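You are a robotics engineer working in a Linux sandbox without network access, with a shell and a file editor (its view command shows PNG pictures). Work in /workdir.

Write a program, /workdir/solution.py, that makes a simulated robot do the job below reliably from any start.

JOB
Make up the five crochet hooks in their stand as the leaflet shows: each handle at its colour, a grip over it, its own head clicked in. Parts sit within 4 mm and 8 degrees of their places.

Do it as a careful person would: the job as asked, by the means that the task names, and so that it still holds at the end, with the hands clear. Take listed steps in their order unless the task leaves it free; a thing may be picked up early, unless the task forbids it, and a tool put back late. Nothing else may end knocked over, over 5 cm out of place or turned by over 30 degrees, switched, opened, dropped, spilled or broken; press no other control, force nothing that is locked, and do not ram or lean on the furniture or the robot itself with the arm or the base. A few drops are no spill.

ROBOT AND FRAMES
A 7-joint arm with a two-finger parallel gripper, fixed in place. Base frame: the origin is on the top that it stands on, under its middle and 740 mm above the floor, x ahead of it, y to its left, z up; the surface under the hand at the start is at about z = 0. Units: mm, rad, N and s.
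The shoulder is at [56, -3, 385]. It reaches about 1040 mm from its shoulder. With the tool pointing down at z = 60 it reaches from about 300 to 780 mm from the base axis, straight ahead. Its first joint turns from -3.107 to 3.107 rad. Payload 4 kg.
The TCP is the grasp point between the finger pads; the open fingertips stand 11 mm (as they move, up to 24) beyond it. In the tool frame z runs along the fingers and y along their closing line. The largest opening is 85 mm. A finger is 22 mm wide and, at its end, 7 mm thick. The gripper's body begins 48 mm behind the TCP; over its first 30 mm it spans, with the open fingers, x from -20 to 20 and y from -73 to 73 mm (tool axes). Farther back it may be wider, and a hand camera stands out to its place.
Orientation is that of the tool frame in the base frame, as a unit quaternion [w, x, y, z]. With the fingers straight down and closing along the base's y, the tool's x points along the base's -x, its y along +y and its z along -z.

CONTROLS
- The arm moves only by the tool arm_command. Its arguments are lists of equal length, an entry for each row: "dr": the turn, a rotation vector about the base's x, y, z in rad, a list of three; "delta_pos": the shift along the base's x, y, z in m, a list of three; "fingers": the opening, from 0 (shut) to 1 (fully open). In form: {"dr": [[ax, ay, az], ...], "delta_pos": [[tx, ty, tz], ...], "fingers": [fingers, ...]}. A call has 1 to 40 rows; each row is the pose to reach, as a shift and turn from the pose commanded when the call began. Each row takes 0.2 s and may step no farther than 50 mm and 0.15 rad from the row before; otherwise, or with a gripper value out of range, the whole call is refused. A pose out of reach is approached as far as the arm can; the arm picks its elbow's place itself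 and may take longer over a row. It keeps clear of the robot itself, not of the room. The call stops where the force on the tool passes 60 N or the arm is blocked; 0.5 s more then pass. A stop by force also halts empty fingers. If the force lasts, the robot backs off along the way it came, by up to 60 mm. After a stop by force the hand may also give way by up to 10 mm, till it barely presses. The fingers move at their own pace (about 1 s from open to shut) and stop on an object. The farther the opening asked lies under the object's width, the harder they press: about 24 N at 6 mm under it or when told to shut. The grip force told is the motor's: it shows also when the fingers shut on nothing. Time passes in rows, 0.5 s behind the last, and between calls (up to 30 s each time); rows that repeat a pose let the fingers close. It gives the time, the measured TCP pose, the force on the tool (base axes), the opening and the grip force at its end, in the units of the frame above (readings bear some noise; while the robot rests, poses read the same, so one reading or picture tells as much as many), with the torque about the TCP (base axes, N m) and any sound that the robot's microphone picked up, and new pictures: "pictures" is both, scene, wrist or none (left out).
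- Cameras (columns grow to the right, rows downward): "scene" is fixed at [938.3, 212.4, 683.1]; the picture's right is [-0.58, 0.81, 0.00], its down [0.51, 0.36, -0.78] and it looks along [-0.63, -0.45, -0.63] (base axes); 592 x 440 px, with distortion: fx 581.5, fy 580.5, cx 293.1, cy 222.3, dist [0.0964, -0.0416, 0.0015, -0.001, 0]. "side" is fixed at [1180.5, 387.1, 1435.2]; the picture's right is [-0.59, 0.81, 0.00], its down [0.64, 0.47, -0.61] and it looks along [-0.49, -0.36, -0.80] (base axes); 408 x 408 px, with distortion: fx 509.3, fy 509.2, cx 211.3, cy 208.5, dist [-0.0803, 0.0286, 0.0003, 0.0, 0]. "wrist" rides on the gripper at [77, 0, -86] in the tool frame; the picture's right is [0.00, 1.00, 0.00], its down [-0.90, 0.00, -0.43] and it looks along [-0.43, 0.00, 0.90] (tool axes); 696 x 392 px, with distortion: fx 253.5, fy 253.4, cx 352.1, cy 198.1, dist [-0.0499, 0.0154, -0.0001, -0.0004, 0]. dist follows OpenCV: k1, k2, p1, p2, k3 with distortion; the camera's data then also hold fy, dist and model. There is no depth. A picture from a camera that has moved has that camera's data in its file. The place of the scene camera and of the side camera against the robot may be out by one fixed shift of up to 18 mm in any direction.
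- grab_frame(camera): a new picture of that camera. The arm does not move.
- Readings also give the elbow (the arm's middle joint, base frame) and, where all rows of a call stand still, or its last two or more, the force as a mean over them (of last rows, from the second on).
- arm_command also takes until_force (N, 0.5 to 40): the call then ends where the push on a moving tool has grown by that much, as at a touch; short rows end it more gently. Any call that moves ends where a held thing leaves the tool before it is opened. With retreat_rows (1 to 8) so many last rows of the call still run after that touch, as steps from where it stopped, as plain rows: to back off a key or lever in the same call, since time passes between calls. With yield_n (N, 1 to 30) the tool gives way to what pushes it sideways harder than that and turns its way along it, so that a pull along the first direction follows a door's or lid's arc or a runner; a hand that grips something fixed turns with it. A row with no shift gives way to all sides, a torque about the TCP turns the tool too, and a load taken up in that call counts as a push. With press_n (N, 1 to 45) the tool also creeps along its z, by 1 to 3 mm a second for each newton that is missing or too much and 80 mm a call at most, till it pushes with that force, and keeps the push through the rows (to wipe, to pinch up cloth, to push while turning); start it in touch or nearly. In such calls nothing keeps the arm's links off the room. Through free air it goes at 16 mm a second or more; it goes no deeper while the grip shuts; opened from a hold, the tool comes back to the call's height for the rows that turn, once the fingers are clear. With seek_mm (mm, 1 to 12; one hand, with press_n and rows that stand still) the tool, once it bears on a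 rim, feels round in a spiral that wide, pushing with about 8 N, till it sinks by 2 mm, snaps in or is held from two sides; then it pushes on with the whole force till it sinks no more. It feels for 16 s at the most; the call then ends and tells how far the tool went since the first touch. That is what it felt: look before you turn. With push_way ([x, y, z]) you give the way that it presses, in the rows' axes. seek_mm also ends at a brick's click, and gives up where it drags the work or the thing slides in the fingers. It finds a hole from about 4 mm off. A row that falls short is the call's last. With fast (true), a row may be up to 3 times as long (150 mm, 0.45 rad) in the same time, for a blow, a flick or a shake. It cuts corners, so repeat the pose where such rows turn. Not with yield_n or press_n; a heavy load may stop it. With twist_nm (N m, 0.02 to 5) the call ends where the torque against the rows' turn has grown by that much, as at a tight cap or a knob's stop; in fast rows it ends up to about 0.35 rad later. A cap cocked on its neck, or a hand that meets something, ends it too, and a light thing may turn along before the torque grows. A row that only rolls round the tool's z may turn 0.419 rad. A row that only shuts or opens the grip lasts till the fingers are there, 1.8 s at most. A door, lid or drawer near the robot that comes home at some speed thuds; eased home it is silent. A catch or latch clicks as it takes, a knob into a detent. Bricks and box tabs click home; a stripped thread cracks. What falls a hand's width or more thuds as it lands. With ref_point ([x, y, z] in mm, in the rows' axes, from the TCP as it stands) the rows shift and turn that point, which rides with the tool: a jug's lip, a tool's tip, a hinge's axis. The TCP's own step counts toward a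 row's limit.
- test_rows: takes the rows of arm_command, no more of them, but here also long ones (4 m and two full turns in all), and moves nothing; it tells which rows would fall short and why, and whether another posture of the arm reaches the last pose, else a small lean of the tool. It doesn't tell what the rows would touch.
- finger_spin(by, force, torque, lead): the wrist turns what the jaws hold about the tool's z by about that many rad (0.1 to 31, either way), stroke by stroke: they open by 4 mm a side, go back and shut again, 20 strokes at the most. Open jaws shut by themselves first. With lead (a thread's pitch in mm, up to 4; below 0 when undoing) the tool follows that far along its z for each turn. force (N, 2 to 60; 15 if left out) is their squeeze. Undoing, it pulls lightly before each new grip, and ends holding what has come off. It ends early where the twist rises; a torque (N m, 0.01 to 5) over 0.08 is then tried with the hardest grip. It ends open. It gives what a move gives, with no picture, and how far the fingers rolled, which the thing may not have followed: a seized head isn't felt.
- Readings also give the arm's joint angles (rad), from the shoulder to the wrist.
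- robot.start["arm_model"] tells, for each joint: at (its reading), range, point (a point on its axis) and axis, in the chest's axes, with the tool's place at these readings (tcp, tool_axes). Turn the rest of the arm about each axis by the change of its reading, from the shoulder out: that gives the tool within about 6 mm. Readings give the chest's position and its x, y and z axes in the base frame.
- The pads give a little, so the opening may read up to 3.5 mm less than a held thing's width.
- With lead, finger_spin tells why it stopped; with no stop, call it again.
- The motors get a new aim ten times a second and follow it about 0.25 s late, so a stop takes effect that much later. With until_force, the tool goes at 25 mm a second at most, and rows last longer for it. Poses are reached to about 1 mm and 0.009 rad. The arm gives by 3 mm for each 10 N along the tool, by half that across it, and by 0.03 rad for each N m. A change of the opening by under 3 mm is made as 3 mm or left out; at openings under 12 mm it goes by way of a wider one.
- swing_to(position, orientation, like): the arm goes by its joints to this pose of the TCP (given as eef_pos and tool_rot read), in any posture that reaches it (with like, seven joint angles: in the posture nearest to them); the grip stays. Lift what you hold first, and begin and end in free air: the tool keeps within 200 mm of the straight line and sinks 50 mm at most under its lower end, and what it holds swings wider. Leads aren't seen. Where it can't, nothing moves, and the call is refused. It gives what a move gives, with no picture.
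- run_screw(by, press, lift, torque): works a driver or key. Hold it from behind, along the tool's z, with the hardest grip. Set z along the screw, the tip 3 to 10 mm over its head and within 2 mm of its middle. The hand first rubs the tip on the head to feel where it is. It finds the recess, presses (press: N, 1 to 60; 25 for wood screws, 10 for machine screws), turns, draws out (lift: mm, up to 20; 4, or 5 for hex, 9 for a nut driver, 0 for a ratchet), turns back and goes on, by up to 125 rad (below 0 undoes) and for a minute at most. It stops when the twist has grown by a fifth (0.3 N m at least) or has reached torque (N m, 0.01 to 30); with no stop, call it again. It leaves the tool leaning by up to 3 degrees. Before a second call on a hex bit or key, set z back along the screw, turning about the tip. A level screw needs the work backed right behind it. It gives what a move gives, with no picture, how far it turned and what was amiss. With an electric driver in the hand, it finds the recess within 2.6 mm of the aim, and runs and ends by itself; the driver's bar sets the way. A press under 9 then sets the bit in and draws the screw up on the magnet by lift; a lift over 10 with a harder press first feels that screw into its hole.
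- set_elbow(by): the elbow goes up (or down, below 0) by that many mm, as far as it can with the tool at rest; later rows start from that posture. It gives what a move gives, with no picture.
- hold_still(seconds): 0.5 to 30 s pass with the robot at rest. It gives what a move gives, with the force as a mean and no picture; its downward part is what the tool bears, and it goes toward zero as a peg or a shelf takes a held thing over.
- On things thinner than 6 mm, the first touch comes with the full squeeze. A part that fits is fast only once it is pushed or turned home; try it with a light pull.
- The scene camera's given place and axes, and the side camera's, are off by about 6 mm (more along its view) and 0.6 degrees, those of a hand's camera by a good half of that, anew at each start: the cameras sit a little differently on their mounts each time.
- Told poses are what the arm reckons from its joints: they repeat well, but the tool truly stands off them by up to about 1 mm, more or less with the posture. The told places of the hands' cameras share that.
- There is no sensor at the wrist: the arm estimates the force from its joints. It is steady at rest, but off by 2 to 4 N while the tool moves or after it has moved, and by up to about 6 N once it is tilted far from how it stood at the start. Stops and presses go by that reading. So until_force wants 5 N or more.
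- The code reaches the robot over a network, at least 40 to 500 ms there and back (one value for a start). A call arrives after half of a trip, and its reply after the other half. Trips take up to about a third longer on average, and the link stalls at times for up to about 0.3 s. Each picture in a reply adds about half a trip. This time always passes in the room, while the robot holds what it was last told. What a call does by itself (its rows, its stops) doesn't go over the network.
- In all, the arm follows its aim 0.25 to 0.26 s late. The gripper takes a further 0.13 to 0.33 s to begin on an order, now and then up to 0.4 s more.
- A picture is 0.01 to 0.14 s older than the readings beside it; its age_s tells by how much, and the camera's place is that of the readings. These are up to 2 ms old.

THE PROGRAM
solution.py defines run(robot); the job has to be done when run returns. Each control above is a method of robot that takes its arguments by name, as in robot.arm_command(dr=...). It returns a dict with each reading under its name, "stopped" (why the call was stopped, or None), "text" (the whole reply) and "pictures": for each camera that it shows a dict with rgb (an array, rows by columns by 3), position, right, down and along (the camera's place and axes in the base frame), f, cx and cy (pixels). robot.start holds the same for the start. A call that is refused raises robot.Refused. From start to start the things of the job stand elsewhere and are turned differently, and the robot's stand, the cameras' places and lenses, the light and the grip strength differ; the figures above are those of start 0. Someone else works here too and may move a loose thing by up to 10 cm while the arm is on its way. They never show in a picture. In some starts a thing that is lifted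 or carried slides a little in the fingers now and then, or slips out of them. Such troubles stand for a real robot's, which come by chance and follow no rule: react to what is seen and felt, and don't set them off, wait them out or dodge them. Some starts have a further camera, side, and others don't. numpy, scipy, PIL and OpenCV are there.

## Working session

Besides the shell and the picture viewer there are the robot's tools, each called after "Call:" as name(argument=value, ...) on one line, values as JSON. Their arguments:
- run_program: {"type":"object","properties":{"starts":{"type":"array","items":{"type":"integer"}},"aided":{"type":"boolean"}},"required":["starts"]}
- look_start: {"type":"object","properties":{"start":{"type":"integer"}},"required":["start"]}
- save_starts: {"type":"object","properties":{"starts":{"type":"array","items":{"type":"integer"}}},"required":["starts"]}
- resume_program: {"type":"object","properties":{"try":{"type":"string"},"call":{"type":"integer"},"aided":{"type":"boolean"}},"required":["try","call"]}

Start 0 reads:
t: 0.0
eef_pos: [284.5, -348.5, 333.2]
tool_rot: [0.0, 0.0, 1.0, 0.0]
force: [0.0, 0.0, 0.0]
ft_torque: [0.0, 0.0, 0.0]
finger_gap: 85.1
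gripper_force: 0.0
joint angles: [-0.956, 0.323, 0.061, 1.714, -0.021, 1.105, -2.117]
elbow: [133.0, -112.1, 784.1]
chest position: [-0.0, -0.0, 384.7]
chest axes: [[1.0, 0.0, 0.0], [0.0, 1.0, 0.0], [0.0, 0.0, 1.0]]
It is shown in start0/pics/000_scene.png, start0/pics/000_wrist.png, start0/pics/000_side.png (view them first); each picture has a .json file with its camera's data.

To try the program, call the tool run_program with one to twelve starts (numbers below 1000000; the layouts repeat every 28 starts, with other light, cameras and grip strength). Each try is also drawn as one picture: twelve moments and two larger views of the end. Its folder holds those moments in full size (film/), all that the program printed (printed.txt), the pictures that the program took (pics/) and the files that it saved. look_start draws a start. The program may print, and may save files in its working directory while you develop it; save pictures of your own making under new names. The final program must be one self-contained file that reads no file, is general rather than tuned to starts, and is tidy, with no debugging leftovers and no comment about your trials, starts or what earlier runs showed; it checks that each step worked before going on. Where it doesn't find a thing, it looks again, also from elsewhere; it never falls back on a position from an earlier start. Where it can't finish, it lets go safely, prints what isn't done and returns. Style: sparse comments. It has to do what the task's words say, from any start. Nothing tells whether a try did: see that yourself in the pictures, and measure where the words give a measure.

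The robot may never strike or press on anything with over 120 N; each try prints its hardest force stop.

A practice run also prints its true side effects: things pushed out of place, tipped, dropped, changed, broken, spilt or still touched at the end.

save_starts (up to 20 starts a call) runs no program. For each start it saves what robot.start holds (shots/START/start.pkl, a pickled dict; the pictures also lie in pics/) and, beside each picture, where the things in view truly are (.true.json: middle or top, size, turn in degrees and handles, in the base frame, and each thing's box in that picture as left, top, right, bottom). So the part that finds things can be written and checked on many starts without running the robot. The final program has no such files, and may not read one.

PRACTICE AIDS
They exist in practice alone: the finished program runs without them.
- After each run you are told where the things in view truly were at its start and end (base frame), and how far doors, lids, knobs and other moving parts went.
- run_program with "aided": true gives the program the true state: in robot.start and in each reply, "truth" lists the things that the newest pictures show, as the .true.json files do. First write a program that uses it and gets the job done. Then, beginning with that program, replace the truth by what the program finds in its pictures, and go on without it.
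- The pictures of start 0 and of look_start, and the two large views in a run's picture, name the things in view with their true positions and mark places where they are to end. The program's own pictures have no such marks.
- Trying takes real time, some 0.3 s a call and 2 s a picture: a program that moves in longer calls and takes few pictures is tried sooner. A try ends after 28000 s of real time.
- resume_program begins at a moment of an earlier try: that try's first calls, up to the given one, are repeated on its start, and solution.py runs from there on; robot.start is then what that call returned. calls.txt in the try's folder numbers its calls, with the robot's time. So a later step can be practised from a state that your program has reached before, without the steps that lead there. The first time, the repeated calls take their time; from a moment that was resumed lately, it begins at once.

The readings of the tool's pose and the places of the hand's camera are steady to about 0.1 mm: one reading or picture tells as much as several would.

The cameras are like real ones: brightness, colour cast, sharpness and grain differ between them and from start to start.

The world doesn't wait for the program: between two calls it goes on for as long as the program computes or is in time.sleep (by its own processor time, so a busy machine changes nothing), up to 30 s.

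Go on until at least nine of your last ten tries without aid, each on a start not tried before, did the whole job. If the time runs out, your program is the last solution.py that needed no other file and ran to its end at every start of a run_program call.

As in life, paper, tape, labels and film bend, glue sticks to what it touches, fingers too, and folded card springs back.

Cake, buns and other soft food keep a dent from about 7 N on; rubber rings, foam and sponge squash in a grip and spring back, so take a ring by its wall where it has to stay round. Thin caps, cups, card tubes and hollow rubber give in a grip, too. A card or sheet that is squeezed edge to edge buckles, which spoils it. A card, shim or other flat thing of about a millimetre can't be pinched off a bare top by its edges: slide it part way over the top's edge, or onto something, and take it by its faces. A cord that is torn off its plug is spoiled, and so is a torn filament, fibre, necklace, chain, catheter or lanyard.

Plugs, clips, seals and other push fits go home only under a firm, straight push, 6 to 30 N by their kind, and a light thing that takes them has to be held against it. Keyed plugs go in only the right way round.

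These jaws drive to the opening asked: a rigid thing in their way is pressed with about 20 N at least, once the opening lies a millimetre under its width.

```bash
cd /workdir; ls -laR . | head -50; for f in start0/pics/*.json; do echo $f; cat $f; echo; done; nproc; free -g; python3 -c "import sys, cv2, scipy, numpy; print(sys.version, cv2.__version__, scipy.__version__, numpy.__version__)"
```

```text
.:
total 16
drwxr-xr-x  4 agent agent 4096 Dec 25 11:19 .
drwxr-xr-x 22 root  root  4096 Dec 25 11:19 ..
drwxr-xr-x  2 agent agent 4096 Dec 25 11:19 pics
drwxr-xr-x  3 agent agent 4096 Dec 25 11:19 start0

./pics:
total 8
drwxr-xr-x 2 agent agent 4096 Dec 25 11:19 .
drwxr-xr-x 4 agent agent 4096 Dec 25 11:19 ..

./start0:
total 12
drwxr-xr-x 3 agent agent 4096 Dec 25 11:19 .
drwxr-xr-x 4 agent agent 4096 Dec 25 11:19 ..
drwxr-xr-x 2 agent agent 4096 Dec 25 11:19 pics

./start0/pics:
total 1092
drwxr-xr-x 2 agent agent   4096 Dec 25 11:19 .
drwxr-xr-x 3 agent agent   4096 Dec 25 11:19 ..
-rw-r--r-- 1 agent agent    273 Jan  1  1970 000_scene.json
-rw-r--r-- 1 agent agent 447443 Jan  1  1970 000_scene.png
-rw-r--r-- 1 agent agent    272 Jan  1  1970 000_side.json
-rw-r--r-- 1 agent agent 285801 Jan  1  1970 000_side.png
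-rw-r--r-- 1 agent agent    274 Jan  1  1970 000_wrist.json
-rw-r--r-- 1 agent agent 359392 Jan  1  1970 000_wrist.png
start0/pics/000_scene.json
{"position": [938.3, 212.4, 683.1], "right": [-0.5803, 0.8144, 0.0], "down": [0.5106, 0.3638, -0.7791], "along": [-0.6345, -0.4521, -0.6269], "f": 581.5, "cx": 293.1, "cy": 222.3, "fy": 580.5, "dist": [0.0964, -0.0416, 0.0015, -0.001, 0], "model": "radial", "age_s": 0.026}
start0/pics/000_side.json
{"position": [1180.5, 387.1, 1435.2], "right": [-0.5883, 0.8087, 0.0], "down": [0.6436, 0.4682, -0.6054], "along": [-0.4896, -0.3561, -0.7959], "f": 509.3, "cx": 211.3, "cy": 208.5, "fy": 509.2, "dist": [-0.0803, 0.0286, 0.0003, 0.0, 0], "model": "radial", "age_s": 0.023}
start0/pics/000_wrist.json
{"position": [207.8, -348.6, 419.5], "right": [-0.0016, 1.0, -0.0002], "down": [0.9029, 0.0016, 0.4301], "along": [0.4301, 0.0006, -0.9029], "f": 253.5, "cx": 352.1, "cy": 198.1, "fy": 253.4, "dist": [-0.0499, 0.0154, -0.0001, -0.0004, 0], "model": "radial", "age_s": 0.052}
2
               total        used        free      shared  buff/cache   available
Mem:               3           0           3           0           0           3
Swap:              0           0           0
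3.13.15 (main, Aug  5 2026, 12:25:43) [GCC 15.3.0] 4.12.0 1.16.1 2.3.5
```

View /workdir/start0/pics/000_scene.png

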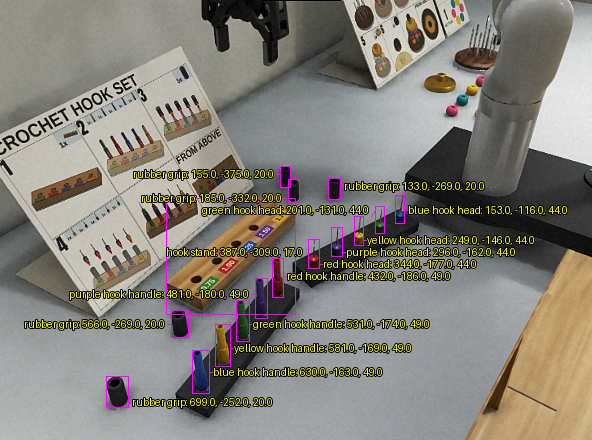

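View /workdir/start0/pics/000_wrist.png

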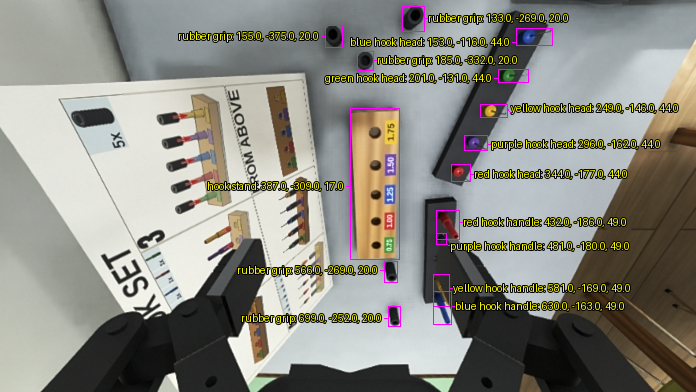

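View /workdir/start0/pics/000_side.png

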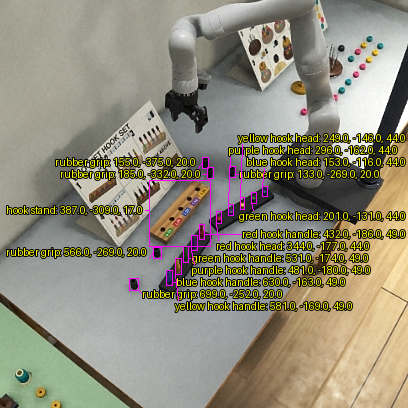

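Call:
save_starts(starts=[0,1,2,3,4,5,6,7,8,9,10,11,12,13,14,15,16,17,18,19])

```text
shots/0: start.pkl, pics/000_scene.true.json, pics/000_wrist.true.json, pics/000_side.true.json
shots/1: start.pkl, pics/000_scene.true.json, pics/000_wrist.true.json, pics/000_side.true.json
shots/2: start.pkl, pics/000_scene.true.json, pics/000_wrist.true.json, pics/000_side.true.json
shots/3: start.pkl, pics/000_scene.true.json, pics/000_wrist.true.json, pics/000_side.true.json
shots/4: start.pkl, pics/000_scene.true.json, pics/000_wrist.true.json, pics/000_side.true.json
shots/5: start.pkl, pics/000_scene.true.json, pics/000_wrist.true.json, pics/000_side.true.json
shots/6: start.pkl, pics/000_scene.true.json, pics/000_wrist.true.json, pics/000_side.true.json
shots/7: start.pkl, pics/000_scene.true.json, pics/000_wrist.true.json, pics/000_side.true.json
shots/8: start.pkl, pics/000_scene.true.json, pics/000_wrist.true.json, pics/000_side.true.json
shots/9: start.pkl, pics/000_scene.true.json, pics/000_wrist.true.json, pics/000_side.true.json
shots/10: start.pkl, pics/000_scene.true.json, pics/000_wrist.true.json, pics/000_side.true.json
shots/11: start.pkl, pics/000_scene.true.json, pics/000_wrist.true.json, pics/000_side.true.json
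shots/12: start.pkl, pics/000_scene.true.json, pics/000_wrist.true.json, pics/000_side.true.json
shots/13: start.pkl, pics/000_scene.true.json, pics/000_wrist.true.json, pics/000_side.true.json
shots/14: start.pkl, pics/000_scene.true.json, pics/000_wrist.true.json, pics/000_side.true.json
shots/15: start.pkl, pics/000_scene.true.json, pics/000_wrist.true.json, pics/000_side.true.json
shots/16: start.pkl, pics/000_scene.true.json, pics/000_wrist.true.json, pics/000_side.true.json
shots/17: start.pkl, pics/000_scene.true.json, pics/000_wrist.true.json, pics/000_side.true.json
shots/18: start.pkl, pics/000_scene.true.json, pics/000_wrist.true.json, pics/000_side.true.json
shots/19: start.pkl, pics/000_scene.true.json, pics/000_wrist.true.json, pics/000_side.true.json
```

Call:
look_start(start=1)

```text
t: 0.0
eef_pos: [488.6, -271.7, 284.5]
tool_rot: [0.0, 0.0, 1.0, 0.0]
force: [0.0, 0.0, 0.0]
ft_torque: [0.0, 0.0, 0.0]
finger_gap: 85.1
gripper_force: 0.0
joint angles: [-0.363, 0.581, 0.333, 1.485, -0.201, 1.108, -2.407]
elbow: [275.9, -88.0, 735.1]
chest position: [-0.1, -0.1, 384.8]
chest axes: [[1.0, 0.0, 0.0], [0.0, 1.0, 0.0], [0.0, 0.0, 1.0]]
pictures: runs/002_start1/pics/000_scene.png, runs/002_start1/pics/000_wrist.png, runs/002_start1/pics/000_side.png
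```

Call:
save_starts(starts=[20,21,22,23,24,25,26,27])

```text
shots/20: start.pkl, pics/000_scene.true.json, pics/000_wrist.true.json, pics/000_side.true.json
shots/21: start.pkl, pics/000_scene.true.json, pics/000_wrist.true.json, pics/000_side.true.json
shots/22: start.pkl, pics/000_scene.true.json, pics/000_wrist.true.json, pics/000_side.true.json
shots/23: start.pkl, pics/000_scene.true.json, pics/000_wrist.true.json, pics/000_side.true.json
shots/24: start.pkl, pics/000_scene.true.json, pics/000_wrist.true.json, pics/000_side.true.json
shots/25: start.pkl, pics/000_scene.true.json, pics/000_wrist.true.json, pics/000_side.true.json
shots/26: start.pkl, pics/000_scene.true.json, pics/000_wrist.true.json, pics/000_side.true.json
shots/27: start.pkl, pics/000_scene.true.json, pics/000_wrist.true.json, pics/000_side.true.json
```

```bash
cd /workdir; ls shots/0 shots/0/pics; cat shots/0/pics/000_scene.true.json; echo; python3 -c "
import pickle
s=pickle.load(open('shots/0/start.pkl','rb'))
for k,v in s.items():
    if k=='pictures':
        for c,p in v.items(): print(c,{a:(b.shape if hasattr(b,'shape') else b) for a,b in p.items()})
    else: print(k,repr(v))
"
```

```text
shots/0:
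pics
start.pkl

shots/0/pics:
000_scene.json
000_scene.png
000_scene.true.json
000_side.json
000_side.png
000_side.true.json
000_wrist.json
000_wrist.png
000_wrist.true.json
{"time_s": 0.0, "things": [{"name": "hook stand", "centre": [387.0, -309.0, 17.0], "size": [270.0, 72.0, 34.0], "yaw": -177.0, "tilt": 0, "foot_top_z": [0.0, 34.0], "box": [166, 198, 295, 314]}, {"name": "green hook handle", "centre": [531.0, -174.0, 49.0], "size": [16.0, 16.0, 86.0], "yaw": -173.0, "tilt": 0, "foot_top_z": [6.0, 92.0], "box": [236, 300, 249, 341]}, {"name": "rubber grip", "centre": [699.0, -252.0, 20.0], "size": [21.0, 20.0, 39.0], "yaw": -168.0, "tilt": 0, "foot_top_z": [0.0, 39.0], "box": [106, 376, 128, 407]}, {"name": "red hook handle", "centre": [432.0, -186.0, 49.0], "size": [16.0, 16.0, 86.0], "yaw": -173.0, "tilt": 0, "foot_top_z": [6.0, 92.0], "box": [272, 258, 283, 297]}, {"name": "rubber grip", "centre": [566.0, -269.0, 20.0], "size": [21.0, 20.0, 39.0], "yaw": 18.0, "tilt": 0, "foot_top_z": [0.0, 39.0], "box": [171, 310, 188, 337]}, {"name": "blue hook handle", "centre": [630.0, -163.0, 49.0], "size": [16.0, 16.0, 86.0], "yaw": -173.0, "tilt": 0, "foot_top_z": [6.0, 92.0], "box": [192, 350, 209, 393]}, {"name": "rubber grip", "centre": [185.0, -332.0, 20.0], "size": [21.0, 20.0, 39.0], "yaw": 68.0, "tilt": 0, "foot_top_z": [0.0, 39.0], "box": [288, 179, 299, 202]}, {"name": "purple hook handle", "centre": [481.0, -180.0, 49.0], "size": [16.0, 16.0, 86.0], "yaw": -173.0, "tilt": 0, "foot_top_z": [6.0, 92.0], "box": [255, 278, 267, 318]}, {"name": "rubber grip", "centre": [133.0, -269.0, 20.0], "size": [21.0, 20.0, 39.0], "yaw": 156.0, "tilt": 0, "foot_top_z": [0.0, 39.0], "box": [328, 178, 340, 199]}, {"name": "yellow hook handle", "centre": [581.0, -169.0, 49.0], "size":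 [16.0, 16.0, 86.0], "yaw": -173.0, "tilt": 0, "foot_top_z": [6.0, 92.0], "box": [215, 324, 230, 366]}, {"name": "rubber grip", "centre": [155.0, -375.0, 20.0], "size": [21.0, 20.0, 39.0], "yaw": 159.0, "tilt": 0, "foot_top_z": [0.0, 39.0], "box": [280, 166, 290, 187]}, {"name": "green hook head", "centre": [201.0, -131.0, 44.0], "size": [16.0, 16.0, 68.0], "yaw": 162.0, "tilt": 0, "foot_top_z": [10.0, 78.0], "box": [375, 206, 384, 233]}, {"name": "red hook head", "centre": [344.0, -177.0, 44.0], "size": [16.0, 16.0, 68.0], "yaw": 162.0, "tilt": 0, "foot_top_z": [10.0, 78.0], "box": [308, 239, 319, 268]}, {"name": "blue hook head", "centre": [153.0, -116.0, 44.0], "size": [16.0, 16.0, 68.0], "yaw": 162.0, "tilt": 0, "foot_top_z": [10.0, 78.0], "box": [395, 195, 404, 223]}, {"name": "purple hook head", "centre": [296.0, -162.0, 44.0], "size": [16.0, 16.0, 68.0], "yaw": 162.0, "tilt": 0, "foot_top_z": [10.0, 78.0], "box": [331, 227, 342, 256]}, {"name": "yellow hook head", "centre": [249.0, -146.0, 44.0], "size": [16.0, 16.0, 68.0], "yaw": 162.0, "tilt": 0, "foot_top_z": [10.0, 78.0], "box": [354, 216, 363, 245]}]}
stopped None
text 't: 0.0\neef_pos: [284.5, -348.5, 333.2]\ntool_rot: [0.0, 0.0, 1.0, 0.0]\nforce: [0.0, 0.0, 0.0]\nft_torque: [0.0, 0.0, 0.0]\nfinger_gap: 85.1\ngripper_force: 0.0\njoint angles: [-0.956, 0.323, 0.061, 1.714, -0.021, 1.105, -2.117]\nelbow: [133.0, -112.1, 784.1]\nchest position: [-0.0, -0.0, 384.7]\nchest axes: [[1.0, 0.0, 0.0], [0.0, 1.0, 0.0], [0.0, 0.0, 1.0]]'
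t 0.0
eef_pos [284.5, -348.5, 333.2]
tool_rot [0.0, 0.0, 1.0, 0.0]
force [0.0, 0.0, 0.0]
ft_torque [0.0, 0.0, 0.0]
finger_gap 85.1
gripper_force 0.0
joint angles [-0.956, 0.323, 0.061, 1.714, -0.021, 1.105, -2.117]
elbow [133.0, -112.1, 784.1]
chest position [-0.0, -0.0, 384.7]
chest axes [[1.0, 0.0, 0.0], [0.0, 1.0, 0.0], [0.0, 0.0, 1.0]]
scene {'position': (3,), 'right': (3,), 'down': (3,), 'along': (3,), 'f': 581.5, 'cx': 293.1, 'cy': 222.3, 'fy': 580.5, 'dist': (5,), 'model': 'radial', 'age_s': 0.026, 'rgb': (440, 592, 3)}
wrist {'position': (3,), 'right': (3,), 'down': (3,), 'along': (3,), 'f': 253.5, 'cx': 352.1, 'cy': 198.1, 'fy': 253.4, 'dist': (5,), 'model': 'radial', 'age_s': 0.052, 'rgb': (392, 696, 3)}
side {'position': (3,), 'right': (3,), 'down': (3,), 'along': (3,), 'f': 509.3, 'cx': 211.3, 'cy': 208.5, 'fy': 509.2, 'dist': (5,), 'model': 'radial', 'age_s': 0.023, 'rgb': (408, 408, 3)}
arm_model {'at': [-0.95592, 0.32201, 0.06126, 1.71479, -0.02182, 1.10532, -2.11778], 'range': [[-3.05433, 3.05433], [-2.19911, 2.19911], [-3.05433, 3.05433], [0.03491, 2.53073], [-3.05433, 3.05433], [-2.04204, 2.04204], [-3.05433, 3.05433]], 'point': [[60.0, 0.0, -128.3], [55.6, -3.1, 0.0], [88.8, -61.2, 199.6], [132.6, -112.2, 399.0], [234.9, -267.9, 305.4], [284.3, -348.7, 257.9], [284.4, -348.6, 90.4]], 'axis': [[0.0, 0.0, 1.0], [0.8169, 0.5768, 0.0], [-0.1826, 0.2585, -0.9486], [0.8489, 0.5282, -0.0194], [-0.4647, 0.7633, 0.4487], [0.8542, 0.52, 0.0], [-0.0001, 0.0001, 1.0]], 'slides': [False, False, False, False, False, False, False], 'tcp': [284.5, -348.6, -51.6], 'tool_axes': [[-1.0, 0.0002, -0.0001], [0.0002, 1.0, -0.0001], [0.0001, -0.0001, -1.0]]}
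```

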